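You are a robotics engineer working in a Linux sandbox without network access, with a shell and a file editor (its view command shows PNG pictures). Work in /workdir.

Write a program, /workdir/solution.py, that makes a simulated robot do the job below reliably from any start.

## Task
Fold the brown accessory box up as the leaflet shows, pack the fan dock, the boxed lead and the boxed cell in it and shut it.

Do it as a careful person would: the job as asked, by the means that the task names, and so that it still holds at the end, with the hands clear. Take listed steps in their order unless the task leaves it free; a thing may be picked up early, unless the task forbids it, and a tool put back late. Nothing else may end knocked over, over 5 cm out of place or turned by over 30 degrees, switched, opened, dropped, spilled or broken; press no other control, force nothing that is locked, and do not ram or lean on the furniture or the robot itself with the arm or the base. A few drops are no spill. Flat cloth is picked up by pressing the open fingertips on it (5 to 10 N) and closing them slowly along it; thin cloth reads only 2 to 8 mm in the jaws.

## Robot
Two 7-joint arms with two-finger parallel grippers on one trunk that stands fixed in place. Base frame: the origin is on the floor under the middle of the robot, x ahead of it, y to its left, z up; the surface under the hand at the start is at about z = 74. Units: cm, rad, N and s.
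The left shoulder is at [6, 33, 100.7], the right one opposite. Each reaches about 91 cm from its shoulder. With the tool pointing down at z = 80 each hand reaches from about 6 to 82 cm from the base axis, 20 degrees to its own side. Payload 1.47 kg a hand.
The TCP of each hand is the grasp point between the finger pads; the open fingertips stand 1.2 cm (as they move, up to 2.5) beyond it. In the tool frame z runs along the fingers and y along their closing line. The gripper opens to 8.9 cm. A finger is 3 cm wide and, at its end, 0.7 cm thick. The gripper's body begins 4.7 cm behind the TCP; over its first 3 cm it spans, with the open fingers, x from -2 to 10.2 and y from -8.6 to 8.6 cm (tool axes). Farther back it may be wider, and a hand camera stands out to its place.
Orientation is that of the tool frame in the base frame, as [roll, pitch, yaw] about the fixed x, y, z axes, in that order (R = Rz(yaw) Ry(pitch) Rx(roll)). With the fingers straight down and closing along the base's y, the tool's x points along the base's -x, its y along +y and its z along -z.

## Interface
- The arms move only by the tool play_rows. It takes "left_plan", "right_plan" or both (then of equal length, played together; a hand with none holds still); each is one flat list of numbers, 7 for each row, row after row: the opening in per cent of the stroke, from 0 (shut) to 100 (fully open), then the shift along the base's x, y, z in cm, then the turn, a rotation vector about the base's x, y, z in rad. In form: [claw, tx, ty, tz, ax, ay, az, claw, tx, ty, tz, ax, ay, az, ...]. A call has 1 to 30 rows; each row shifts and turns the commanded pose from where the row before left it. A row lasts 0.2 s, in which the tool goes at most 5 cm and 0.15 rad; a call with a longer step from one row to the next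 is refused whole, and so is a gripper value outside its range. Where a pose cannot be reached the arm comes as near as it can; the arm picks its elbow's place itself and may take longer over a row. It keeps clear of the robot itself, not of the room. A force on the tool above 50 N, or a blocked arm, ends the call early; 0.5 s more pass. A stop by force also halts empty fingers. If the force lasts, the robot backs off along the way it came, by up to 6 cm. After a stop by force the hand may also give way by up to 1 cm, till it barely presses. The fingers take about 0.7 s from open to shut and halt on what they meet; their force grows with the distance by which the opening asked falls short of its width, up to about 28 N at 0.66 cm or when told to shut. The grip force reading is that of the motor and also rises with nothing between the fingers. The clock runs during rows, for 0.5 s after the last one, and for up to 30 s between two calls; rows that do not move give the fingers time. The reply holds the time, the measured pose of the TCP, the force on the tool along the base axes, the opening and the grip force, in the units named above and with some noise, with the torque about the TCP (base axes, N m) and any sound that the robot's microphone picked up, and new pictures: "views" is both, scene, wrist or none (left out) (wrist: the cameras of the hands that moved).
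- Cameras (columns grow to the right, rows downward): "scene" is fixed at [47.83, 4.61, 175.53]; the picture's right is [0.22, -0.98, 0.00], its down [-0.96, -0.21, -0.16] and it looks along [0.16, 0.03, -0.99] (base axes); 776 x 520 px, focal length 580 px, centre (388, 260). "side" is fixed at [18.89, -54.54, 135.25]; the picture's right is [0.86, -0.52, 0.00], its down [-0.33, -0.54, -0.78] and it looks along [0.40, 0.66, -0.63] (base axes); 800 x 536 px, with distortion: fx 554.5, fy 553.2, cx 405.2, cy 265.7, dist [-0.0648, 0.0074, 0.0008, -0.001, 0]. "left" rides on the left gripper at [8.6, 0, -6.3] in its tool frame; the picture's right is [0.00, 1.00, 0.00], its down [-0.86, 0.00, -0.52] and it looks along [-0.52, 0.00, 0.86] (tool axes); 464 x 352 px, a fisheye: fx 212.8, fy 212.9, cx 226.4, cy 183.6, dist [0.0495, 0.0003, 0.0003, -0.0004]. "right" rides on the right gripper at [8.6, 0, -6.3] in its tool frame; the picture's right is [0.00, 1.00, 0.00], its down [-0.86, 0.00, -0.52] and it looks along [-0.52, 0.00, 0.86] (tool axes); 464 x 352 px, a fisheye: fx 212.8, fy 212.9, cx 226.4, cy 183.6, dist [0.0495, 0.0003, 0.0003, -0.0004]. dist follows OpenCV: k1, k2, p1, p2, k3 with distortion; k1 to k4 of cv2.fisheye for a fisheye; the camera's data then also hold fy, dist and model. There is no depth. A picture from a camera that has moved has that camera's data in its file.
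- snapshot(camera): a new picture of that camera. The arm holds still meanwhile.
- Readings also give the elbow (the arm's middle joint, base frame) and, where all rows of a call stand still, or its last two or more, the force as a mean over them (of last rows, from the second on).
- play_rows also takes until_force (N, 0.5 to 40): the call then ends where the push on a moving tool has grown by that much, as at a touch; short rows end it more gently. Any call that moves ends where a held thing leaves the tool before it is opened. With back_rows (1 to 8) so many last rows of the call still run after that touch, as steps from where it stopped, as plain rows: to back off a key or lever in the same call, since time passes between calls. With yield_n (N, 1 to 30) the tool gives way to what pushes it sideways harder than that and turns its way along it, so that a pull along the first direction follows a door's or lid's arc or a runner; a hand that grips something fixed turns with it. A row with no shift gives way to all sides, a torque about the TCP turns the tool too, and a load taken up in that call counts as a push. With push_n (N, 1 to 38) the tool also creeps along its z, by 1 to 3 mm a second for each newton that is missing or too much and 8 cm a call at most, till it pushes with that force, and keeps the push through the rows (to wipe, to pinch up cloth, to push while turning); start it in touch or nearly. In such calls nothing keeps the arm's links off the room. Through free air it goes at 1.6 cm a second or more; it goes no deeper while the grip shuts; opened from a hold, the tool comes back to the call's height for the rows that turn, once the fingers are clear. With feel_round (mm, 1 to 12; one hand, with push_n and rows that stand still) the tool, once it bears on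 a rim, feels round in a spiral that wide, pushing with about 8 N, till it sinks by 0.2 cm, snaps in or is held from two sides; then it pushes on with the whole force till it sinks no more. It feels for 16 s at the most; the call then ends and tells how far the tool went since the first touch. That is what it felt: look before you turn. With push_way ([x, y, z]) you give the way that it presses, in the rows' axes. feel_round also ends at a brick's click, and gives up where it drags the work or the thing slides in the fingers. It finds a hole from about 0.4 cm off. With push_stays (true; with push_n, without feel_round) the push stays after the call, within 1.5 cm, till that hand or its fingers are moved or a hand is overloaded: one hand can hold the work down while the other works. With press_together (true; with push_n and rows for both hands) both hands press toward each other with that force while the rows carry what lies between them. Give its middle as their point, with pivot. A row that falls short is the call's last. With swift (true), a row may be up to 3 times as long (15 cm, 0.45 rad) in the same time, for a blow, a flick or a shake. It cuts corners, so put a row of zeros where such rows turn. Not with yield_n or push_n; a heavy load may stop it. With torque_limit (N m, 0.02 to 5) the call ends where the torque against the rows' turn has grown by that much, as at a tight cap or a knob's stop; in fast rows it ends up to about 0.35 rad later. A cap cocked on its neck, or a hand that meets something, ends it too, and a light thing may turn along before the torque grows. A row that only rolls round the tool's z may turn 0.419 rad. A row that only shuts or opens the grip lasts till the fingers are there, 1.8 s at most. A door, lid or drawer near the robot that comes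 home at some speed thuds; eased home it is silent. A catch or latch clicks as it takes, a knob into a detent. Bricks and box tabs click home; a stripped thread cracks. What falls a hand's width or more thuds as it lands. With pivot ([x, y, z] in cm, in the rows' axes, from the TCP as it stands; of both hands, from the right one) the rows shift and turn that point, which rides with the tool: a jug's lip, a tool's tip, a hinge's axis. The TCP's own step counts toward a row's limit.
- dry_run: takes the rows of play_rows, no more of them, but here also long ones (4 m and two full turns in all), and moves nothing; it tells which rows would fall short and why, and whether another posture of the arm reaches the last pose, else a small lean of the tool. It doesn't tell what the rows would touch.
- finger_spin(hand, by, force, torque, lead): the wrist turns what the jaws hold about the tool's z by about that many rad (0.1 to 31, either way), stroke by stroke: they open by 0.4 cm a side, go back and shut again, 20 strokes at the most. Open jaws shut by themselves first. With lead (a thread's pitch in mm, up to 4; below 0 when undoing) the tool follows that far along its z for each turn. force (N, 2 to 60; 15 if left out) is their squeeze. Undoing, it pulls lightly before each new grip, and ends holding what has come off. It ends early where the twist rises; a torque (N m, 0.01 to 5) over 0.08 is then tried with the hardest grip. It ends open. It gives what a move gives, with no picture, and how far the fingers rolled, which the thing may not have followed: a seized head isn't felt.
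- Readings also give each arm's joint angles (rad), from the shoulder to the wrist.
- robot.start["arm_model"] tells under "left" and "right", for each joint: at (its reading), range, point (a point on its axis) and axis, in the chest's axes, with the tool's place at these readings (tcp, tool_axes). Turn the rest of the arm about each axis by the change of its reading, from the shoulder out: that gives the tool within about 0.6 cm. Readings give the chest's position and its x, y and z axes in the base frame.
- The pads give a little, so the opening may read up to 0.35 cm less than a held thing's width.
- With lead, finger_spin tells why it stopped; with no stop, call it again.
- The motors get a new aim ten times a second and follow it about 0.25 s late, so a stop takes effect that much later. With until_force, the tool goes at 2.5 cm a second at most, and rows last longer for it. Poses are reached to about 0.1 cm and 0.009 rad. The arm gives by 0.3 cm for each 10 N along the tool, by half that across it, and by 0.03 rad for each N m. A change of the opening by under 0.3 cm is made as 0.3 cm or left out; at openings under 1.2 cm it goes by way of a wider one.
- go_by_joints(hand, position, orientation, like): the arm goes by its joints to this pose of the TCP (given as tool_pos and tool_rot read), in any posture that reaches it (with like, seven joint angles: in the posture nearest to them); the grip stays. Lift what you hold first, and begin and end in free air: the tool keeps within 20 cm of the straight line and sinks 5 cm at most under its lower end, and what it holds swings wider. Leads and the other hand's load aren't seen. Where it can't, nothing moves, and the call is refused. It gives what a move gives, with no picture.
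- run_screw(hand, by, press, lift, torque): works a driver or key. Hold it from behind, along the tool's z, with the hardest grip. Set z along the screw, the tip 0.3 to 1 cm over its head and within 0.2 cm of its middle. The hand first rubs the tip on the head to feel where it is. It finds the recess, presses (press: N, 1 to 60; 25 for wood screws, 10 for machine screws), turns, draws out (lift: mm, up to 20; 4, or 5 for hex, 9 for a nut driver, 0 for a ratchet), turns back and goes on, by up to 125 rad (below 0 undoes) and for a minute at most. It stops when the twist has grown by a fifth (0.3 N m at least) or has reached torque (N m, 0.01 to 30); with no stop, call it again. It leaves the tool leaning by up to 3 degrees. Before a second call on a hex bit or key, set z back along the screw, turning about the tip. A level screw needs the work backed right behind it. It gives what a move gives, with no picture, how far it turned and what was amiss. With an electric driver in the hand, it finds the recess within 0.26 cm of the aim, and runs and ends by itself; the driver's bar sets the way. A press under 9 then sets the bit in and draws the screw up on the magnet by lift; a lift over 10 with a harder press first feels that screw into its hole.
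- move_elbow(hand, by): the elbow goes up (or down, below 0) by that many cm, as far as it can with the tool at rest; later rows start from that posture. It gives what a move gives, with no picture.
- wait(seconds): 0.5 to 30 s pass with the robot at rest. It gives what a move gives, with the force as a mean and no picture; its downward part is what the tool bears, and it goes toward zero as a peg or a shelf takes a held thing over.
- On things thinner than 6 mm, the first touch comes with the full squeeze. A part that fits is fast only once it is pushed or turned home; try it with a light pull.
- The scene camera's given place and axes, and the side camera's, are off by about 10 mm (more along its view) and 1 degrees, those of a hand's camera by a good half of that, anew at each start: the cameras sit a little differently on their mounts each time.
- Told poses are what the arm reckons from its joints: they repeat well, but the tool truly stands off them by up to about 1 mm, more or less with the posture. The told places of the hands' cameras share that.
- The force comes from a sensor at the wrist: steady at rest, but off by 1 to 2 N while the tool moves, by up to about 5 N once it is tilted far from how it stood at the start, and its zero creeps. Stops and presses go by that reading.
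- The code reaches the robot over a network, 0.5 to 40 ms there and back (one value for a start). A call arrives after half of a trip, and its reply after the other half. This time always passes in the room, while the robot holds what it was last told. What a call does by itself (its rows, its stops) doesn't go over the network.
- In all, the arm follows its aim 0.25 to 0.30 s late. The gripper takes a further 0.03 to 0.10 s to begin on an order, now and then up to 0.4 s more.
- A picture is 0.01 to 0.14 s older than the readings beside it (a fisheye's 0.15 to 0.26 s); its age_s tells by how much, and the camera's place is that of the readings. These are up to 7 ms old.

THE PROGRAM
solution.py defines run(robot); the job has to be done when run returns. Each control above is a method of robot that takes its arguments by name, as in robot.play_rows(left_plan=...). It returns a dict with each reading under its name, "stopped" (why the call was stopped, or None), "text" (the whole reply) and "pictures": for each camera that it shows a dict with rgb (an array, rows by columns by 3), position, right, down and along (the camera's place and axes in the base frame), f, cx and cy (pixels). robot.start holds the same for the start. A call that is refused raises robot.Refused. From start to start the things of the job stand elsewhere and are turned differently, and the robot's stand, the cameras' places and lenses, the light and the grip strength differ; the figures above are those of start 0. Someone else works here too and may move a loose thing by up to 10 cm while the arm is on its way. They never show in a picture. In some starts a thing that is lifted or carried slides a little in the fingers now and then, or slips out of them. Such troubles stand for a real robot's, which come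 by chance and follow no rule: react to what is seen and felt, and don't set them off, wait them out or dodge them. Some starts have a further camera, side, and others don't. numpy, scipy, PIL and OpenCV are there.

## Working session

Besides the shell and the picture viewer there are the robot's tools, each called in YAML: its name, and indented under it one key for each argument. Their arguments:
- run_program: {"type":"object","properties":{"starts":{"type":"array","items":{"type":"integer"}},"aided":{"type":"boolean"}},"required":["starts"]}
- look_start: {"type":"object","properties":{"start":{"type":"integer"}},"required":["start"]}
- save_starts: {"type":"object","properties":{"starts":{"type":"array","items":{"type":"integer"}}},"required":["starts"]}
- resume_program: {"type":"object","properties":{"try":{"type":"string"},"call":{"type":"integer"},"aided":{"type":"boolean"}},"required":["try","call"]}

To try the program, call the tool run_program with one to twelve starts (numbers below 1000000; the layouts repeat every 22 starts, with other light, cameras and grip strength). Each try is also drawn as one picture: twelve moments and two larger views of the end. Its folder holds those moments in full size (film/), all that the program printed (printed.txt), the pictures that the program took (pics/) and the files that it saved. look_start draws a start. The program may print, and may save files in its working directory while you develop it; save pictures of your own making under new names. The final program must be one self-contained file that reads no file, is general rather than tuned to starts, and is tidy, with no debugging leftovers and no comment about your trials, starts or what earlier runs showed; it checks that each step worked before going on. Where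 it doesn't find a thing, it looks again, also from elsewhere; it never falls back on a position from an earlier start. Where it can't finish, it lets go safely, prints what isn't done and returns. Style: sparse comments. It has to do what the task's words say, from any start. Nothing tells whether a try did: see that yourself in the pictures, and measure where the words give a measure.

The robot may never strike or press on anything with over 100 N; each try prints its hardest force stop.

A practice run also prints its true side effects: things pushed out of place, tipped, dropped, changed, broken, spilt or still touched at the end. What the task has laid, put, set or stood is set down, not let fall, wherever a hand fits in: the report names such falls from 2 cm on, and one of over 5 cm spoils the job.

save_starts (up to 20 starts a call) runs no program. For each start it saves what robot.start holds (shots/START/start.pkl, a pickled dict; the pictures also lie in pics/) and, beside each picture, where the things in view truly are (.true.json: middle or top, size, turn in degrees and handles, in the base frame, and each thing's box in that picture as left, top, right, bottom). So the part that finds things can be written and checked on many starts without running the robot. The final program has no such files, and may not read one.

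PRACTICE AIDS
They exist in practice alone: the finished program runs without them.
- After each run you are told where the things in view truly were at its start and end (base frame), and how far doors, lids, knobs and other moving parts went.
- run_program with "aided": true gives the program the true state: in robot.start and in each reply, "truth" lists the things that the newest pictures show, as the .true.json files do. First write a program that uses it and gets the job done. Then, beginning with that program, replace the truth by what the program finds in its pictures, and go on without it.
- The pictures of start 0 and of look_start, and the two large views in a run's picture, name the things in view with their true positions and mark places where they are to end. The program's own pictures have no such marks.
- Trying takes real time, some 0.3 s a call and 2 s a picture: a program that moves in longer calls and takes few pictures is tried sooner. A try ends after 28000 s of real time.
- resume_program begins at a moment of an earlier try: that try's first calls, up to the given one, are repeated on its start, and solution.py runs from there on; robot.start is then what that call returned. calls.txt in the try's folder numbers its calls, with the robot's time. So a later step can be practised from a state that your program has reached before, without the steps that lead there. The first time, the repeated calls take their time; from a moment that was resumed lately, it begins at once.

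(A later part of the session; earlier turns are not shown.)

```bash
cd /workdir && cat dev/core.py dev/shape.py
```

```text
import re
from collections import namedtuple
from contextlib import suppress

import cv2
import numpy as np
from scipy.spatial.transform import Rotation

HANDS = ("left", "right")
STROKE = 8.87
FINGER = 0.7
X, Y, Z = np.eye(3)


class Failed(Exception):
    pass


def vec(*v):
    return np.array(v, float)


def unit(v):
    return v / np.linalg.norm(v)


def turn(axis, degrees):
    return Rotation.from_rotvec(np.radians(degrees) * np.asarray(axis, float)).as_matrix()


def rotvec(R):
    return Rotation.from_matrix(R).as_rotvec()


def sin(degrees):
    return np.sin(np.radians(degrees))


def cos(degrees):
    return np.cos(np.radians(degrees))


def tip_reach(width):
    """How far the fingertips stand beyond the TCP at this opening."""
    return np.sqrt(5.5 ** 2 - (width / 2 - 0.89) ** 2) - 2.99


def attitude(camera, lean=0.0, toward=X):
    """Fingers down, the wrist leaning `toward`, the hand camera on the side `camera`."""
    R = np.column_stack([camera, np.cross(-Z, camera), -Z])
    return turn(unit(np.cross(Z, toward)), lean) @ R


class Pose:
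    """A hand's pose, given by the point midway between its fingertips."""

    def __init__(self, tip, R, width=0.0):
        self.tip, self.R, self.width = np.array(tip, float), R, width

    @property
    def tcp(self):
        return self.tip - self.R[:, 2] * tip_reach(self.width)

    def shifted(self, by):
        return Pose(self.tip + by, self.R, self.width)

    def opened(self, width):
        return Pose(self.tip, self.R, width)


class Chain:
    """Kinematics of one arm."""

    def __init__(self, model, chest):
        self.at, self.range = np.array(model["at"]), np.array(model["range"])
        self.points = np.array(model["point"]) + chest
        self.axes = np.array([unit(np.array(a)) for a in model["axis"]])
        self.tcp = np.array(model["tcp"]) + chest
        self.R = Rotation.from_matrix(np.array(model["tool_axes"]).T).as_matrix()

    def forward(self, q):
        R, t, points, axes = np.eye(3), np.zeros(3), [], []
        steps = Rotation.from_rotvec(self.axes * (q - self.at)[:, None]).as_matrix()
        for point, axis, step in zip(self.points, self.axes, steps):
            points.append(R @ point + t)
            axes.append(R @ axis)
            t, R = t + R @ (point - step @ point), R @ step
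        return R @ self.tcp + t, R @ self.R, np.array(points), np.array(axes)

    def solve(self, pose):
        """Joint angles with the elbow up and out, or None if out of reach."""
        q, free = vec(0.4, 0.3, 0.15, 1.6, 0, 1.2, 0), [0, 1, 3, 4, 5, 6]
        for _ in range(80):
            p, R, points, axes = self.forward(q)
            miss = np.r_[pose.tcp - p, 30 * rotvec(pose.R @ R.T)]
            if np.linalg.norm(miss) < 0.05:
                q[6] = (q[6] + np.pi) % (2 * np.pi) - np.pi
                return q
            J = np.vstack([np.cross(axes, p - points).T, 30 * axes.T])[:, free]
            step = np.linalg.solve(J.T @ J + np.eye(6), J.T @ miss)
            q[free] += step * min(1, 0.5 / np.abs(step).max())
        return None


class Arms:
    """Plays poses on the robot and keeps track of what was commanded."""

    def __init__(self, robot):
        self.robot, self.reply, self.clicks = robot, robot.start, 0
        chest = np.array(robot.start["chest position"])
        self.chain = {h: Chain(robot.start["arm_model"][h], chest) for h in HANDS}
        self.aim = {}
        for h in HANDS:
            self.aim[h] = self.pose(h, self.width(h) if self.width(h) > 0.2 else 0.0)

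    def width(self, hand):
        return min(STROKE, max(0.0, self.reply[hand + "_grip_width"]))

    def force(self, hand):
        return np.array(self.reply[hand + "_contact_force"])

    def joints(self, hand):
        return np.array(self.reply[hand + "_joint angles"])

    def pose(self, hand, width=None):
        """The measured pose."""
        width = self.aim[hand].width if width is None else width
        R = Rotation.from_euler("xyz", self.reply[hand + "_tool_rot"]).as_matrix()
        return Pose(self.reply[hand + "_tool_pos"] + R[:, 2] * tip_reach(width), R, width)

    def links(self, hand):
        """Centres and radii of balls that cover the arm."""
        _, _, joints, _ = self.chain[hand].forward(self.joints(hand))
        pose = self.pose(hand)
        x, _, z = pose.R.T
        line = [*joints[[0, 2, 3, 4, 6]], pose.tcp - 9 * z]
        centres = np.vstack([np.linspace(a, b, 6) for a, b in zip(line, line[1:])] + [pose.tcp - 7 * z + 8 * x, pose.tcp - 4 * z, pose.tcp])
        return centres, np.r_[np.repeat([8, 8, 7, 6.5, 5.5], 6), 3.5, 4.5, 2.5]

    def rows(self, hand, poses, step, swing):
        last, out = self.aim[hand], []
        for pose in poses:
            spin = rotvec(pose.R @ last.R.T)
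            way = max(np.linalg.norm(pose.tip - last.tip), np.linalg.norm(pose.tcp - last.tcp))
            n = max(1, int(np.ceil(max(way / step, np.linalg.norm(spin) / swing) - 1e-6)))
            for k in np.arange(1, n + 1) / n:
                R = Rotation.from_rotvec(spin * k).as_matrix() @ last.R
                out.append(Pose(last.tip + k * (pose.tip - last.tip), R, last.width + k * (pose.width - last.width)))
            last = pose
        return out

    def play(self, paths, step=3.5, swing=0.14, carrying=False, **options):
        """Runs each hand through its poses; False if the robot stopped on the way."""
        rows = {h: self.rows(h, path, step, swing) for h, path in paths.items()}
        first, count = 0, max(len(r) for r in rows.values())
        while first < count:
            plans = {h + "_plan": [] for h in rows}
            for h, r in rows.items():
                for i in range(first, min(count, first + 30)):
                    pose, last = r[min(i, len(r) - 1)], self.aim[h]
                    row = [min(100, 100 * pose.width / STROKE), *(pose.tcp - last.tcp), *rotvec(pose.R @ last.R.T)]
                    plans[h + "_plan"] += [float(v) for v in row]
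                    self.aim[h] = pose
            self.reply = self.robot.play_rows(**plans, **options)
            self.clicks += sum(line.count("click") for line in self.reply["text"].split("\n") if line.startswith("heard"))
            stopped = self.reply["stopped"]
            if stopped or "push_n" in options:
                for h in rows:
                    self.aim[h] = self.pose(h)
            if not stopped:
                first += 30
                continue
            released = re.search(r"row (\d+).*left the tool", stopped)
            if carrying or not released:
                return False
            done = min(first + int(released[1]), count - 1)
            rest = {h: r[min(done, len(r) - 1):] for h, r in rows.items()}
            return self.play(rest, step, swing, **options)
        return True

    def move(self, hand, *poses, **options):
        return self.play({hand: poses}, **options)

    def shift(self, hand, by, **options):
        return self.move(hand, self.aim[hand].shifted(by), **options)

    def grip(self, hand, width):
        aim = self.aim[hand]
        pose = Pose(aim.tcp + aim.R[:, 2] * tip_reach(width), aim.R, width)
        self.move(hand, pose, pose)

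    def wait(self, seconds):
        self.reply = self.robot.wait(seconds=seconds)

    def reaches(self, hand, *poses):
        for pose in poses:
            q = self.chain[hand].solve(pose)
            if q is None or abs(q[6]) > 2.9:
                return False
        return True

    def swing_to(self, hand, pose):
        """Goes to a pose in free air, ending in the preferred posture."""
        q = self.chain[hand].solve(pose)
        if q is None:
            raise Failed("a place is out of the %s hand's reach" % hand)
        if abs(pose.width - self.aim[hand].width) > 0.05:
            self.grip(hand, pose.width)
        try:
            self.reply = self.robot.go_by_joints(
                hand=hand, position=pose.tcp.tolist(),
                orientation=Rotation.from_matrix(pose.R).as_euler("xyz").tolist(), like=q.tolist())
            self.aim[hand] = self.pose(hand)
        except self.robot.Refused:
            self.move(hand, pose, until_force=25)
        now = self.pose(hand)
        if np.linalg.norm(now.tip - pose.tip) > 1.5 or np.linalg.norm(rotvec(now.R @ pose.R.T)) > 0.1:
            raise Failed("the %s hand did not get to its place" % hand)


# The blank, in cm. x runs across the box, y toward its front wall.
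CARD = 0.3
SIDE_X, WALL = 9.65, 4.9
FRONT_Y, BACK_Y = 8.15, -8.15
EAR_Y, EAR = 7.75, 5.8
ROLL_TOP, INNER = 0.72, 4.6
LID, FLAP = 15.3, 4.0
WING_X, WING = 9.2, 3.8
FLAP_Y = BACK_Y - WALL - LID
NEAR, FAR = -1, 1


class Frame:
    """The box's axes; `side` is 1 if the front wall is worked on from the left, else -1."""

    def __init__(self, origin, heading, side):
        self.origin, self.heading, self.side = np.array(origin, float), heading, side
        self.y = vec(cos(heading), sin(heading), 0)
        self.x = np.cross(self.y, Z) * side
        self.axes = np.column_stack([self.x, self.y, Z])

    def at(self, x, y, z=0.0):
        return self.origin + self.axes @ vec(x, y, z)

    def local(self, point):
        return (point - self.origin) @ self.axes

    def moved(self, by, degrees=0.0):
        return Frame(self.origin + by, self.heading + degrees, self.side)

    def turn_from(self, other):
        return (self.heading - other.heading + 180) % 360 - 180


def named(part, sign):
    return ("near " if sign < 0 else "far ") + part


def cut_blank():
    """Each panel's parent, a point of its crease, the way out from there and its outline; parents come first."""
    def across(*half):
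        return [*half, *[(-x, y) for x, y in half[::-1]]]

    top, inner, lid = FRONT_Y + WALL, FRONT_Y + WALL + ROLL_TOP, BACK_Y - WALL
    end = inner + INNER
    panels = {
        "base": (None, (0, 0), Y, across((SIDE_X, BACK_Y), (SIDE_X, FRONT_Y))),
        "front wall": ("base", (0, FRONT_Y), Y, across((9.5, FRONT_Y), (9.5, top))),
        "wall top": ("front wall", (0, top), Y, across((9.2, top), (9.2, inner))),
        "inner wall": ("wall top", (0, inner), Y, across((9.1, inner), (9.1, end), (7, end), (6.8, end + 0.3), (3.7, end + 0.3), (3.5, end))),
        "back wall": ("base", (0, BACK_Y), -Y, across((9.5, BACK_Y), (9.5, lid))),
        "lid": ("back wall", (0, lid), -Y, across((WING_X, lid), (WING_X, FLAP_Y))),
        "flap": ("lid", (0, FLAP_Y), -Y, across((8.4, FLAP_Y), (7.5, FLAP_Y - FLAP))),
    }
    wing = [(WING_X, -13.6), (10.7, -14.6), (12.1, -16.3), (WING_X + WING, -18.4), (WING_X + WING, -26.3), (WING_X, -27.7)]
    side = [(SIDE_X, -EAR_Y), (SIDE_X + WALL, -EAR_Y), (SIDE_X + WALL, EAR_Y), (SIDE_X, EAR_Y)]
    ear = [(9.85, EAR_Y), (14.35, EAR_Y), (14.35, EAR_Y + EAR - 1.7), (13.4, EAR_Y + EAR), (9.85, EAR_Y + EAR)]
    for s in (NEAR, FAR):
        panels[named("side", s)] = ("base", (s * SIDE_X, 0), s * X, np.multiply(side, (s, 1)))
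        panels[named("wing", s)] = ("lid", (s * WING_X, 0), s * X, np.multiply(wing, (s, 1)))
        for part, e in (("front ear", 1), ("back ear", -1)):
            panels[named(part, s)] = (named("side", s), (0, e * EAR_Y), e * Y, np.multiply(ear, (s, e)))
    return panels


def along_outline(corners, step=0.8):
    corners = np.column_stack([corners, np.zeros(len(corners))])
    pieces = [np.linspace(a, b, int(np.linalg.norm(b - a) / step) + 1, endpoint=False) for a, b in zip(corners, np.roll(corners, -1, 0))]
    return np.vstack(pieces)


BLANK = cut_blank()
RIMS = {name: np.array([along_outline(panel[3]) + Z * z for z in (0, CARD)]) for name, panel in BLANK.items()}


def folded(box, angles):
    """The rims of each panel's two faces in the base frame."""
    places, rims = {None: (box.axes, box.origin)}, []
    for name, (parent, crease, out, _) in BLANK.items():
        R, t = places[parent]
        bend, crease = turn(np.cross(out, Z), angles.get(name, 0.0)), vec(*crease, CARD / 2)
        places[name] = R @ bend, t + R @ (crease - bend @ crease)
        rims.append(RIMS[name] @ places[name][0].T + places[name][1])
    return rims
```

```bash
cd /workdir && cat dev/see.py dev/items.py
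```

```text
def ramp(values, low, high):
    return np.clip((values - low) / (high - low), 0, 1)


class View:
    """A picture, with what in it is card and what is hidden by the robot."""

    def __init__(self, camera, picture, links, mount, grey=None):
        self.camera, self.lens, self.mount = camera, picture, mount
        self.axes = np.column_stack([picture[k] for k in ("right", "down", "along")])
        self.raw = cv2.GaussianBlur(picture["rgb"].astype(np.float32), (0, 0), 0.8) + 1
        self.known = np.ones(self.raw.shape[:2], np.uint8)
        if camera in HANDS:
            self.known[300:] = 0
        for hand, (centres, radii) in links.items():
            distances = np.linalg.norm(centres - picture["position"], axis=1)
            for (u, v), radius, distance in zip(self.project(centres), radii, distances):
                if hand != camera and distance > radius + 1 and abs(u) + abs(v) < 3000:
                    cv2.circle(self.known, (int(u), int(v)), int(picture["f"] * np.arcsin(radius / distance) * 1.15), 0, -1)
        self.balance(self.guess_grey() if grey is None else grey)
        self.known &= (self.rgb.max(2) > 0.42) | ((self.rgb.max(2) > 0.25) & (self.card > 0.9))

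    def guess_grey(self):
        pixels = self.raw[::3, ::3][self.known[::3, ::3] > 0]
        pixels = pixels[pixels[:, 1] > 0.5 * np.median(pixels)]
        tints, tint, grey = np.log(pixels[:, ::2] / pixels[:, 1:2]), np.zeros(2), np.median(pixels, 0)
        for reach in (0.3, 0.2, 0.1):
            near = np.linalg.norm(tints - tint, axis=1) < reach
            if near.any():
                tint = np.median(tints[near], 0)
                grey = np.median(pixels[near, 1]) * np.exp(vec(tint[0], 0, tint[1]))
        return grey

    def balance(self, grey):
        """Rates the colours against that of the table."""
        self.rgb = self.raw / grey.astype(np.float32)
        r, g, b = np.moveaxis(self.rgb, 2, 0)
        self.warmth = r - b
        brown = abs((r - g) / np.maximum(r - b, 0.01) - 0.45) < 0.22
        self.card = ramp(r / b, 1.28, 1.6) * brown
        self.paint = {"blue": ramp(b / r, 1.13, 1.28), "green": ramp(g / np.maximum(r, b), 1.08, 1.2),
                      "orange": ramp((r - b) * r / b, 1.35, 1.8) * brown, "white": ramp(self.rgb.min(2), 1.2, 1.42) * (r < 1.25 * b)}

    def project(self, points, mount=None):
        lens, mount = self.lens, self.mount if mount is None else mount
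        p = ((points - lens["position"]) @ self.axes - mount[:3]) @ Rotation.from_rotvec(mount[3:]).as_matrix()
        side, k = np.linalg.norm(p[..., :2], axis=-1, keepdims=True) + 1e-9, lens.get("dist", np.zeros(5))
        if lens.get("model") == "fisheye":
            a = np.arctan2(side, p[..., 2:])
            uv = p[..., :2] / side * a * np.polyval([*k[3::-1], 1], np.minimum(a, 1.6) ** 2)
        else:
            uv = p[..., :2] / np.maximum(p[..., 2:], 1e-3)
            r2, swap = np.minimum((uv ** 2).sum(-1, keepdims=True), 2), vec(k[3], k[2])
            uv = uv * (np.polyval([k[4], k[1], k[0], 1], r2) + 2 * (np.clip(uv, -2, 2) @ swap)[..., None]) + r2 * swap
        return uv * (lens["f"], lens.get("fy", lens["f"])) + (lens["cx"], lens["cy"])

    def sample(self, image, uv):
        grid = uv.reshape(-1, uv.shape[-2], 2).astype(np.float32)
        return cv2.remap(image.astype(np.float32), grid, None, cv2.INTER_LINEAR).reshape(uv.shape[:-1] + image.shape[2:])

    def silhouette(self, rims):
        mask = np.zeros_like(self.known)
        for rim in rims:
            under, over = np.rint(np.clip(self.project(rim), -2000, 2000) * 8).astype(np.int32)
            for outline in (under, over, (under + over) // 2):
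                cv2.fillPoly(mask, [outline], 1, shift=3)
        return mask

    def agreement(self, rims):
        return float(((2 * self.card - 1) * self.known * self.silhouette(rims)).sum()) / self.lens["f"] ** 2

    def edges(self, rims, reach):
        """Pairs points of the model's outline with the card's edge: their indices, normals and places in the picture."""
        mask = self.silhouette(rims)
        flat = [self.project(rim) for rim in rims]
        uv = np.concatenate([(p + np.roll(p, -1, 1)) / 2 for p in flat], 1).reshape(-1, 2)
        step = np.concatenate([np.roll(p, -1, 1) - p for p in flat], 1).reshape(-1, 2)
        normal = step[:, ::-1] * (1, -1) / (np.linalg.norm(step, axis=1, keepdims=True) + 1e-9)
        cover = self.sample(mask, uv[:, None] + normal[:, None] * vec(-3, -1.3, 1.3, 3)[:, None])
        normal *= np.where(cover[:, 3] > cover[:, 0], -1, 1)[:, None]
        index = np.flatnonzero((abs(cover[:, 0] - cover[:, 3]) > 0.9) & (cover[:, 1:3].min(1) < 0.35))
        self.in_sight = 0
        if not len(index):
            return index, normal[index], uv[index]
        offsets = np.arange(-reach - 3, reach + 3.1, 0.5)
        line = uv[index, None] + normal[index, None] * offsets[:, None]
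        warmth, card, known = (self.sample(image, line) for image in (self.warmth, self.card, self.known))
        self.in_sight = int((known[:, len(offsets) // 2 - 6:len(offsets) // 2 + 7].min(1) > 0.9).sum())
        drop = (warmth[:, 4:-8] - warmth[:, 8:-4]) * (card[:, :-12] > 0.6) * (card[:, 12:] < 0.4) * (known[:, :-12] * known[:, 12:] > 0.9)
        best = (drop / (1 + (offsets[6:-6] / reach) ** 2)).argmax(1)
        weight = np.maximum(drop - 0.6 * drop[np.arange(len(best)), best][:, None], 0) * (abs(np.arange(drop.shape[1]) - best[:, None]) < 4)
        good = (drop.max(1) > 0.02) & (weight.sum(1) > 0)
        found = (weight @ offsets[6:-6])[good] / weight.sum(1)[good]
        index = index[good]
        return index, normal[index], uv[index] + normal[index] * found[:, None]


def rim_points(rims):
    return np.concatenate([(p + np.roll(p, -1, 1)) / 2 for p in rims], 1).reshape(-1, 3)


def fit_box(views, box, angles, spread, reaches=(12, 8, 5, 3, 3), calibrate=False):
    """Fits the box's place, the angles named in `spread` and, to calibrate, the cameras' mounts to the card's edges.

    Also returns, for each view, how many points of the outline lie on an edge and how many are in sight.
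    """
    names = list(spread)
    mounts = {v.camera: v.mount for v in views}
    cameras = list(mounts) if calibrate else []
    sigma = [3, 3, 1e-4, 8, *spread.values()]
    for camera in cameras:
        sigma += [0.6] * 3 + [0.011] * 3 if camera in HANDS else [1.2] * 3 + [0.02] * 3
    sigma, start = np.array(sigma), {c: m.copy() for c, m in mounts.items()}

    def state(p):
        p = p * sigma
        moves = dict(zip(cameras, p[4 + len(names):].reshape(-1, 6)))
        return (box.moved(p[:3], p[3]), {**angles, **{n: angles.get(n, 0) + a for n, a in zip(names, p[4:])}},
                {c: start[c] + moves.get(c, 0) for c in start})

    def misses(p):
        place, bends, sits = state(p)
        points = rim_points(folded(place, bends))
        return np.concatenate([((v.project(points[i], sits[v.camera]) - uv) * n).sum(1) for v, (i, n, uv) in zip(views, pairs)])

    p = np.zeros(len(sigma))
    for reach in reaches:
        rims = folded(*state(p)[:2])
        pairs = [v.edges(rims, reach) for v in views]
        miss = misses(p)
        J = np.column_stack([(misses(p + 1e-3 * e) - miss) / 1e-3 for e in np.eye(len(p))])
        step = np.zeros(len(p))
        for _ in range(6):
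            weight = 0.3 / (1 + ((miss + J @ step) / (0.3 * reach)) ** 2)
            step = -np.linalg.solve(J.T @ (J * weight[:, None]) + np.eye(len(p)), J.T @ (weight * miss) + p)
        p += step
        for camera, mount in state(p)[2].items():
            mounts[camera][:] = mount
    hits = np.split(abs(misses(p)) < 2, np.cumsum([len(pair[0]) for pair in pairs])[:-1])
    return (*state(p)[:2], np.array([(hit.sum(), view.in_sight) for hit, view in zip(hits, views)]))


def plan_view(views, points, image=lambda view: 2 * view.card - 1):
    """The views' mean of an image at these points, and how many of them see each point."""
    total = count = 0
    for view in views:
        uv = view.project(points)
        seen = view.sample(view.known, uv) > 0.9
        values = view.sample(image(view), uv)
        total, count = total + values * (seen[..., None] if values.ndim > seen.ndim else seen), count + seen
    return total / np.maximum(count[..., None] if np.ndim(total) > count.ndim else count, 1), count


def grid(xs, ys, z):
    return np.stack(np.meshgrid(xs, ys, [z], indexing="ij"), -1)[:, :, 0].astype(float)


def find_box(views, table, angles, side=None):
    """Searches the whole table for the box's outline."""
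    cell, half = 0.5, 72
    xs, ys = np.arange(-20, 135, cell), np.arange(-90, 90, cell)
    card = plan_view(views, grid(xs, ys, table + CARD))[0].astype(np.float32)
    best = (-np.inf, None)
    for heading in range(-180, 180, 4) if side is None else range(30 * side, 154 * side, 4 * side):
        shape = np.zeros((2 * half + 1,) * 2, np.uint8)
        for rim in folded(Frame(np.zeros(3), heading, side or 1), angles):
            cv2.fillPoly(shape, [np.rint(rim[0, :, 1::-1] / cell + half).astype(np.int32)], 1)
        template = 2.0 * shape - cv2.dilate(shape, np.ones((7, 7), np.uint8))
        _, score, _, (j, i) = cv2.minMaxLoc(cv2.matchTemplate(card, template.astype(np.float32), cv2.TM_CCORR))
        if score > best[0]:
            best = score, Frame((xs[i + half], ys[j + half], table), heading, side or (1 if heading >= 0 else -1))
    return best[1]


def table_greys(views, box):
    """The colour that each camera gives the table round the flat blank."""
    ring = np.array([[box.at(x, y) for x in (-19, -17, 17, 19) for y in range(-26, 15)] + [box.at(x, y) for x in range(-14, 15) for y in (-37, -35, 21, 23)]])
    seen = {view.camera: [] for view in views}
    for view in views:
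        uv = view.project(ring)
        seen[view.camera] += list(view.sample(view.raw, uv)[view.sample(view.known, uv) > 0.9])
    greys = {}
    for camera, pixels in seen.items():
        if len(pixels) > 20:
            pixels = np.array(pixels)
            level = np.percentile(pixels[:, 1], 60)
            greys[camera] = np.median(pixels[abs(pixels[:, 1] / level - 1) < 0.15], 0)
    return greys


def likeliest(views, box, angles, name):
    """The angle of one panel that explains the pictures best; of equally good ones, the nearest to that expected."""
    trials = np.arange(0, 121, 6.0)
    scores = np.array([sum(view.agreement(folded(box, {**angles, name: a})) for view in views) for a in trials])
    fair = trials[scores >= scores.max() - 0.03 * np.ptp(scores)]
    return fair[abs(fair - angles.get(name, 0)).argmin()]


def track_box(views, box, angles, names):
    """The box's place and angles from those last known, and the share of its outline that the pictures bear out."""
    angles = dict(angles)
    for name in names:
        angles[name] = likeliest(views, box, angles, name)
    spread = {name: 6.0 for name, angle in angles.items() if angle > 10 or name in names}
    box, angles, counts = fit_box(views, box, angles, spread)
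    return box, angles, counts[:, 0].sum() / (counts[:, 1].sum() + 20)


class Item:
    """One of the things to pack. Its place has the origin under its middle and y along its length."""

    def __init__(self, name, colour, size, berth):
        self.name, self.colour, self.size, self.berth = name, colour, size, berth
        self.place, self.packed, self.on_card = None, False, False

    def corners(self, place=None):
        length, width, height = self.size
        return np.array([(place or self.place).at(x * width / 2, y * length / 2, z) for z in (0, height) for x, y in ((1, 1), (1, -1), (-1, -1), (-1, 1))])

    def colours(self, view, window=np.s_[:]):
        own = view.paint[self.colour][window]
        if self.colour == "blue":
            return own
        return np.maximum(own, 1 - view.card[window] if self.on_card else view.paint["white"][window])

    def search(self, views, xs, ys, floor):
        """The place in this area where a plan of the views looks most like the item's top."""
        cell, half = xs[1] - xs[0], int(6.5 / (xs[1] - xs[0]))
        top = grid(xs, ys, floor + self.size[2])
        body, own = (np.pad(plan_view(views, top, image)[0], half).astype(np.float32) for image in (self.colours, lambda view: view.paint[self.colour]))
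        best = (-np.inf, None)
        for heading in range(0, 180, 10):
            shape = np.zeros((2 * half + 1,) * 2, np.float32)
            cv2.fillPoly(shape, [np.rint((self.corners(Frame(np.zeros(3), heading, 1))[:4, 1::-1] / cell + half) * 8).astype(np.int32)], 1, shift=3)
            ring = cv2.dilate(shape, np.ones((7, 7), np.uint8)) - shape
            score = cv2.matchTemplate(body, shape / shape.sum() - ring / ring.sum(), cv2.TM_CCORR)
            score *= ramp(cv2.matchTemplate(own, shape / shape.sum(), cv2.TM_CCORR), 0.02, 0.1)
            _, top_score, _, (j, i) = cv2.minMaxLoc(score)
            if top_score > best[0]:
                best = top_score, Frame((xs[i], ys[j], floor), heading, 1)
        return best[1]

    def match(self, views, place):
        """How much more of the item's colours there is within its outline than just outside it."""
        sums = np.zeros(5)
        for view in views:
            uv = view.project(self.corners(place))
            (left, top), (right, bottom) = np.clip([uv.min(0) - 12, uv.max(0) + 12], 0, view.known.shape[::-1]).astype(int)
            if right > left and bottom > top:
                window = np.s_[top:bottom, left:right]
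                shape = np.zeros((bottom - top, right - left), np.uint8)
                hull = cv2.convexHull(np.rint(np.clip(uv - (left, top), -2000, 2000) * 8).astype(np.int32))
                cv2.fillConvexPoly(shape, hull, 1, shift=3)
                rim = 2 * min(12, 1 + int(np.sqrt(shape.sum()) / 8)) + 1
                ring = cv2.dilate(shape, np.ones((rim, rim), np.uint8)) - shape
                inside, outside = shape * view.known[window], ring * view.known[window]
                own, body = view.paint[self.colour][window], self.colours(view, window)
                sums += (body * inside).sum(), inside.sum(), (body * outside).sum(), outside.sum(), (own * inside).sum()
        return (sums[0] / (sums[1] + 30) - sums[2] / (sums[3] + 1)) * ramp(sums[4] / (sums[1] + 1), 0.02, 0.08)

    def find(self, views, xs, ys, floor):
        """Looks for the item in this area; True if it is there."""
        place = self.search(views, xs, ys, floor)
        score = self.match(views, place)
        for step in (0.4, 0.4, 0.2, 0.2, 0.1, 0.1):
            for by, spin in ((place.x, 0), (-place.x, 0), (place.y, 0), (-place.y, 0), (0 * Z, 10), (0 * Z, -10)):
                trial = place.moved(by * step, spin * step)
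                if (gain := self.match(views, trial)) > score:
                    place, score = trial, gain
        self.score = score
        if score > 0.5:
            self.place = place
        return score > 0.5


class Table:
    """Where the table's front edge is and how much bare top there is round each point."""

    def __init__(self, views, box, items):
        self.xs, self.ys = np.arange(15, 100, 0.5), np.arange(-75, 75, 0.5)
        colour, count = plan_view(views, grid(self.xs, self.ys, box.origin[2]), lambda view: view.rgb)
        blank = self.cover([rim[0] for rim in folded(box, {})], 0.8)
        usual = np.median(colour[(self.cover([rim[0] for rim in folded(box, {})], 6) > blank) & (count > 0)], 0)
        strange = abs(np.log((colour + 1e-3) / usual)).max(2)
        known = blank | self.cover([item.corners()[:4] for item in items if item.place], 2.5)
        ahead = (abs(self.ys) < 35) & ~blank & (count > 0)
        change = np.ma.median(np.ma.array(strange[:-2] - strange[2:], mask=~(ahead[:-2] & ahead[2:])), 1).filled(0)
        rows = np.ma.median(np.ma.array(strange, mask=~ahead), 1).filled(1)[2:]
        self.edge = self.xs[1 + np.argmax((change * (rows < 0.25))[self.xs[2:] < box.origin[0]])]
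        top = cv2.medianBlur((((strange < 0.2) | known) & (self.xs[:, None] > self.edge)).astype(np.uint8), 5)
        self.room = cv2.distanceTransform(np.pad(top, 1), cv2.DIST_L2, 5)[1:-1, 1:-1] * 0.5

    def room_at(self, points):
        i, j = np.clip(np.rint((points[..., :2] - (self.xs[0], self.ys[0])) * 2).astype(int), 0, np.subtract(self.room.shape, 1)).T
        return self.room[i, j]

    def stands_at(self, point):
        """Whether something other than bare table lies well behind the table's edge at this point."""
        return point[0] > self.edge + 20 and self.room_at(point) == 0

    def cover(self, outlines, margin):
        """The cells within the margin of any of these outlines."""
        clear = np.ones((len(self.xs), len(self.ys)), np.uint8)
        for outline in outlines:
            cv2.fillPoly(clear, [np.rint((outline[:, 1::-1] - (self.ys[0], self.xs[0])) * 2).astype(np.int32)], 0)
        return cv2.distanceTransform(clear, cv2.DIST_L2, 5) * 0.5 <= margin


def packing_list():
    return [Item("fan dock", "blue", (5.4, 5.4, 2.0), (4.8, 0.0)), Item("boxed lead", "orange", (9.0, 4.4, 1.9), (-3.2, 2.3)),
            Item("boxed cell", "green", (7.4, 2.6, 2.1), (-3.3, -2.9))]
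```

```bash
cd /workdir && cat dev/base.py dev/job.py
```

```text
class Bench:
    """Knows where things are, gets the hands to them and pins the box."""

    def __init__(self, robot):
        self.arms = Arms(robot)
        self.table = 74.0
        self.mounts, self.greys = {camera: np.zeros(6) for camera in robot.start["pictures"]}, {}
        self.items, self.top, self.work = packing_list(), None, None
        self.box, self.angles, self.holding = None, {}, {}

    @property
    def front(self):
        return HANDS[self.box.side < 0]

    @property
    def back(self):
        return HANDS[self.box.side > 0]

    def outward(self, hand):
        return self.box.y if hand == self.front else -self.box.y

    def rise(self, hand, height=14.0):
        self.holding.pop(hand, None)
        aim = self.arms.aim[hand]
        if aim.tip[2] < self.table + height - 0.5:
            self.arms.shift(hand, Z * (self.table + height - aim.tip[2]))

    def travel(self, hand, pose, height=14.0):
        """Goes over everything to a point straight above the pose."""
        self.rise(hand, height)
        self.arms.swing_to(hand, pose.shifted(Z * max(0, self.table + height - pose.tip[2])))

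    def park(self, hand):
        side = Y if hand == "left" else -Y
        self.travel(hand, Pose(vec(42, 0, self.table + 22) + 36 * side, attitude(side)), 22)

    def make_way(self, hand, pose):
        other = HANDS[hand == "left"]
        if np.linalg.norm((self.arms.aim[other].tip - pose.tip)[:2]) < 24:
            self.park(other)

    def press(self, hand, pose, force):
        """Comes down on the box and keeps pressing it onto the table."""
        self.make_way(hand, pose)
        self.travel(hand, pose)
        if not self.arms.move(hand, pose.shifted(0.6 * Z), until_force=12):
            self.rise(hand)
            return False
        self.arms.move(hand, *[pose] * 7, push_n=force, push_stays=True, push_way=[0, 0, -1])
        slack = self.arms.aim[hand].shifted(self.arms.force(hand) * vec(1, 1, 0) / 20)
        self.arms.move(hand, *[slack] * 5, step=0.4, push_n=force, push_stays=True, push_way=[0, 0, -1])
        log("   hold", self.arms.force(hand), self.box.local(self.arms.pose(hand).tip))
        return True

    def hold(self, hand, x, y, z=CARD, force=35.0):
        """Makes sure that the hand pins the box at this place of it."""
        for _ in range(4):
            if self.holding.get(hand) == (x, y):
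                if np.linalg.norm((self.box.local(self.arms.pose(hand).tip) - (x, y, 0))[:2]) < (0.5 if z > 1 else 1.5):
                    return
            for lean in (20, 28, 36):
                pose = Pose(self.box.at(x, y, z + 1.5 * sin(lean) * (z < 1) + 0.3), attitude(self.outward(hand), lean, self.outward(hand)))
                if self.arms.reaches(hand, pose, pose.shifted(14 * Z)):
                    break
            if self.press(hand, pose, force):
                self.holding[hand] = (x, y)
            self.locate()
        raise Failed("the box could not be held down")

    def view(self, camera):
        picture = self.arms.robot.snapshot(camera=camera)["pictures"][camera]
        return View(camera, picture, {h: self.arms.links(h) for h in HANDS}, self.mounts[camera], self.greys.get(camera))

    def views(self, *cameras):
        self.arms.wait(0.5)
        return [self.view(camera) for camera in cameras]

    def locate(self, *names):
        """Measures the box's place and its angles; the named panels may stand at any angle."""
        views = self.views(*HANDS, "scene")
        box, angles, share = track_box(views, self.box, self.angles, names)
        if share < 0.7:
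            again = track_box(views, find_box(views, self.table, self.angles, self.box.side), self.angles, names)
            box, angles, share = max((box, angles, share), again, key=lambda fit: fit[2])
        log("   located %.2f" % share, end="")
        if share < 0.5:
            raise Failed("the box is not to be made out")
        self.box, self.angles = box, angles
        return views

    def approach(self, hand, pose, *names, height=14.0):
        """Hovers over a pose that goes with the box, and looks from there."""
        for _ in range(3):
            self.travel(hand, pose(), height)
            self.locate(*names)
            if np.linalg.norm((self.arms.aim[hand].tip - pose().tip)[:2]) < 2:
                return
        raise Failed("the box does not stay where it is")

    def feel_table(self, hand, box):
        pose = Pose(box.at(0, -3, CARD), attitude(Y if hand == "left" else -Y))
        self.travel(hand, pose)
        if not self.arms.move(hand, pose.shifted(4 * Z), until_force=15) or not self.arms.move(hand, pose.shifted(Z), until_force=5) \
                or self.arms.move(hand, pose.shifted(-2 * Z), step=0.12, until_force=4):
            raise Failed("the table is not where it seems to be")
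        self.table = self.arms.pose(hand).tip[2] - CARD + 0.03 * self.arms.force(hand)[2]
        log("table", self.table, self.arms.force(hand))

    def survey(self):
        """Looks at the flat blank from several sides, which also tells how each camera sits on its mount."""
        for hand in sorted(HANDS, key=lambda h: -abs(self.arms.aim[h].tip[1])):
            self.park(hand)
        self.mounts = {camera: np.zeros(6) for camera in self.mounts}
        views = self.views(*self.mounts)
        box = find_box(views, self.table, {})
        middle = box.at(0, -7)
        for hand, side in zip(HANDS, (Y, -Y)):
            for tip, R in ((middle - 5 * X + 5 * side + 20 * Z, attitude(X, 25, -X)), (middle - 4 * X + 16 * Z, attitude(unit(side / 3 - X)))):
                if self.arms.reaches(hand, Pose(tip, R)):
                    self.travel(hand, Pose(tip, R))
                    views += self.views(hand)
            if hand == HANDS[int(middle[1] < 0)]:
                self.feel_table(hand, box)
            self.park(hand)
        views += self.views("scene")
        self.greys = table_greys(views, box)
        for view in views:
            view.balance(self.greys.get(view.camera, view.guess_grey()))
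        box = box.moved(Z * (self.table - box.origin[2]))
        self.box, _, counts = fit_box(views, box, {}, {}, (14, 10, 8, 5, 3, 2, 2), calibrate=True)
        log("survey", counts[:, 0] / (counts[:, 1] + 1), self.box.origin, self.box.heading)
        if counts.sum() < 500 or (counts[:, 0] < 0.7 * counts[:, 1] - 15).any():
            raise Failed("the pictures of the blank do not agree")
        for item in self.items:
            item.find(views, np.arange(20, 100, 0.4), np.arange(-75, 70, 0.4), self.table)
        self.top = Table(views, self.box, self.items)


class Job(Packer):
    def prepare(self):
        self.survey()
        self.work = self.work_place()
        log("work", self.work.origin, self.top.edge)

    def clear_table(self):
        for item in self.items:
            if not item.place:
                self.hunt(item)
        self.make_room(self.items)

    def check_bench(self):
        """Notices things that have been moved meanwhile and gets them out of the way, or back to the work place."""
        before = self.box
        views = self.locate()
        shoved = np.linalg.norm(self.box.origin - before.origin) > 2 or abs(self.box.turn_from(before)) > 6
        moved = []
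        for item in self.items:
            place = item.place
            if not item.packed and item.match(views, place) < 0.4 and self.look_for(item, views, place.origin):
                moved += [item] * bool(np.linalg.norm(item.place.origin - place.origin) > 1.5)
        self.make_room([item for item in self.items if not item.packed] if shoved else moved)
        if self.angles.get("near side", 0) > 45 and self.angles.get("back wall", 0) < 15:
            if np.linalg.norm(self.box.origin - self.work.origin) > 2 or abs(self.box.turn_from(self.work)) > 5:
                self.slide(self.work)

    def withdraw(self):
        """Lets go of whatever is held and takes both hands out of the way."""
        for hand in (h for h in HANDS if h not in self.holding):
            if self.arms.width(hand) > self.arms.aim[hand].width + 0.15:
                self.arms.grip(hand, min(STROKE, self.arms.width(hand) + 2))
            self.arms.shift(hand, -4 * self.arms.aim[hand].R[:, 2], step=1.0)
            self.rise(hand, 22)
        for hand in HANDS:
            self.park(hand)

    def steps(self):
        return [
            ("find the blank", self.prepare),
            ("make room", self.clear_table),
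            ("raise the near side", lambda: self.raise_side(NEAR)),
            ("raise the far side", lambda: self.raise_side(FAR)),
            ("fold the back ears in", self.fold_back_ears),
            ("fold the front ears in", self.fold_front_ears),
            ("roll the front wall over and lock it", self.roll_front),
            ("crease the lid's wings and flap", self.crease_lid),
            ("raise the back wall and the lid", self.raise_lid),
            *[("pack the " + item.name, lambda item=item: self.pack(item)) for item in self.items],
            ("shut the box", self.shut),
        ]


def run(robot):
    job = Job(robot)
    steps = job.steps()
    for done, (what, step) in enumerate(steps):
        log("==", what)
        for _ in range(4):
            try:
                if done >= 2:
                    job.check_bench()
                step()
                break
            except (Failed, robot.Refused) as trouble:
                print("Could not %s: %s" % (what, trouble))
                with suppress(Failed, robot.Refused):
                    job.withdraw()
        else:
            print("Not done: " + "; ".join(what for what, _ in steps[done:]))
            return
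    print("The box is folded, packed and shut.")
```

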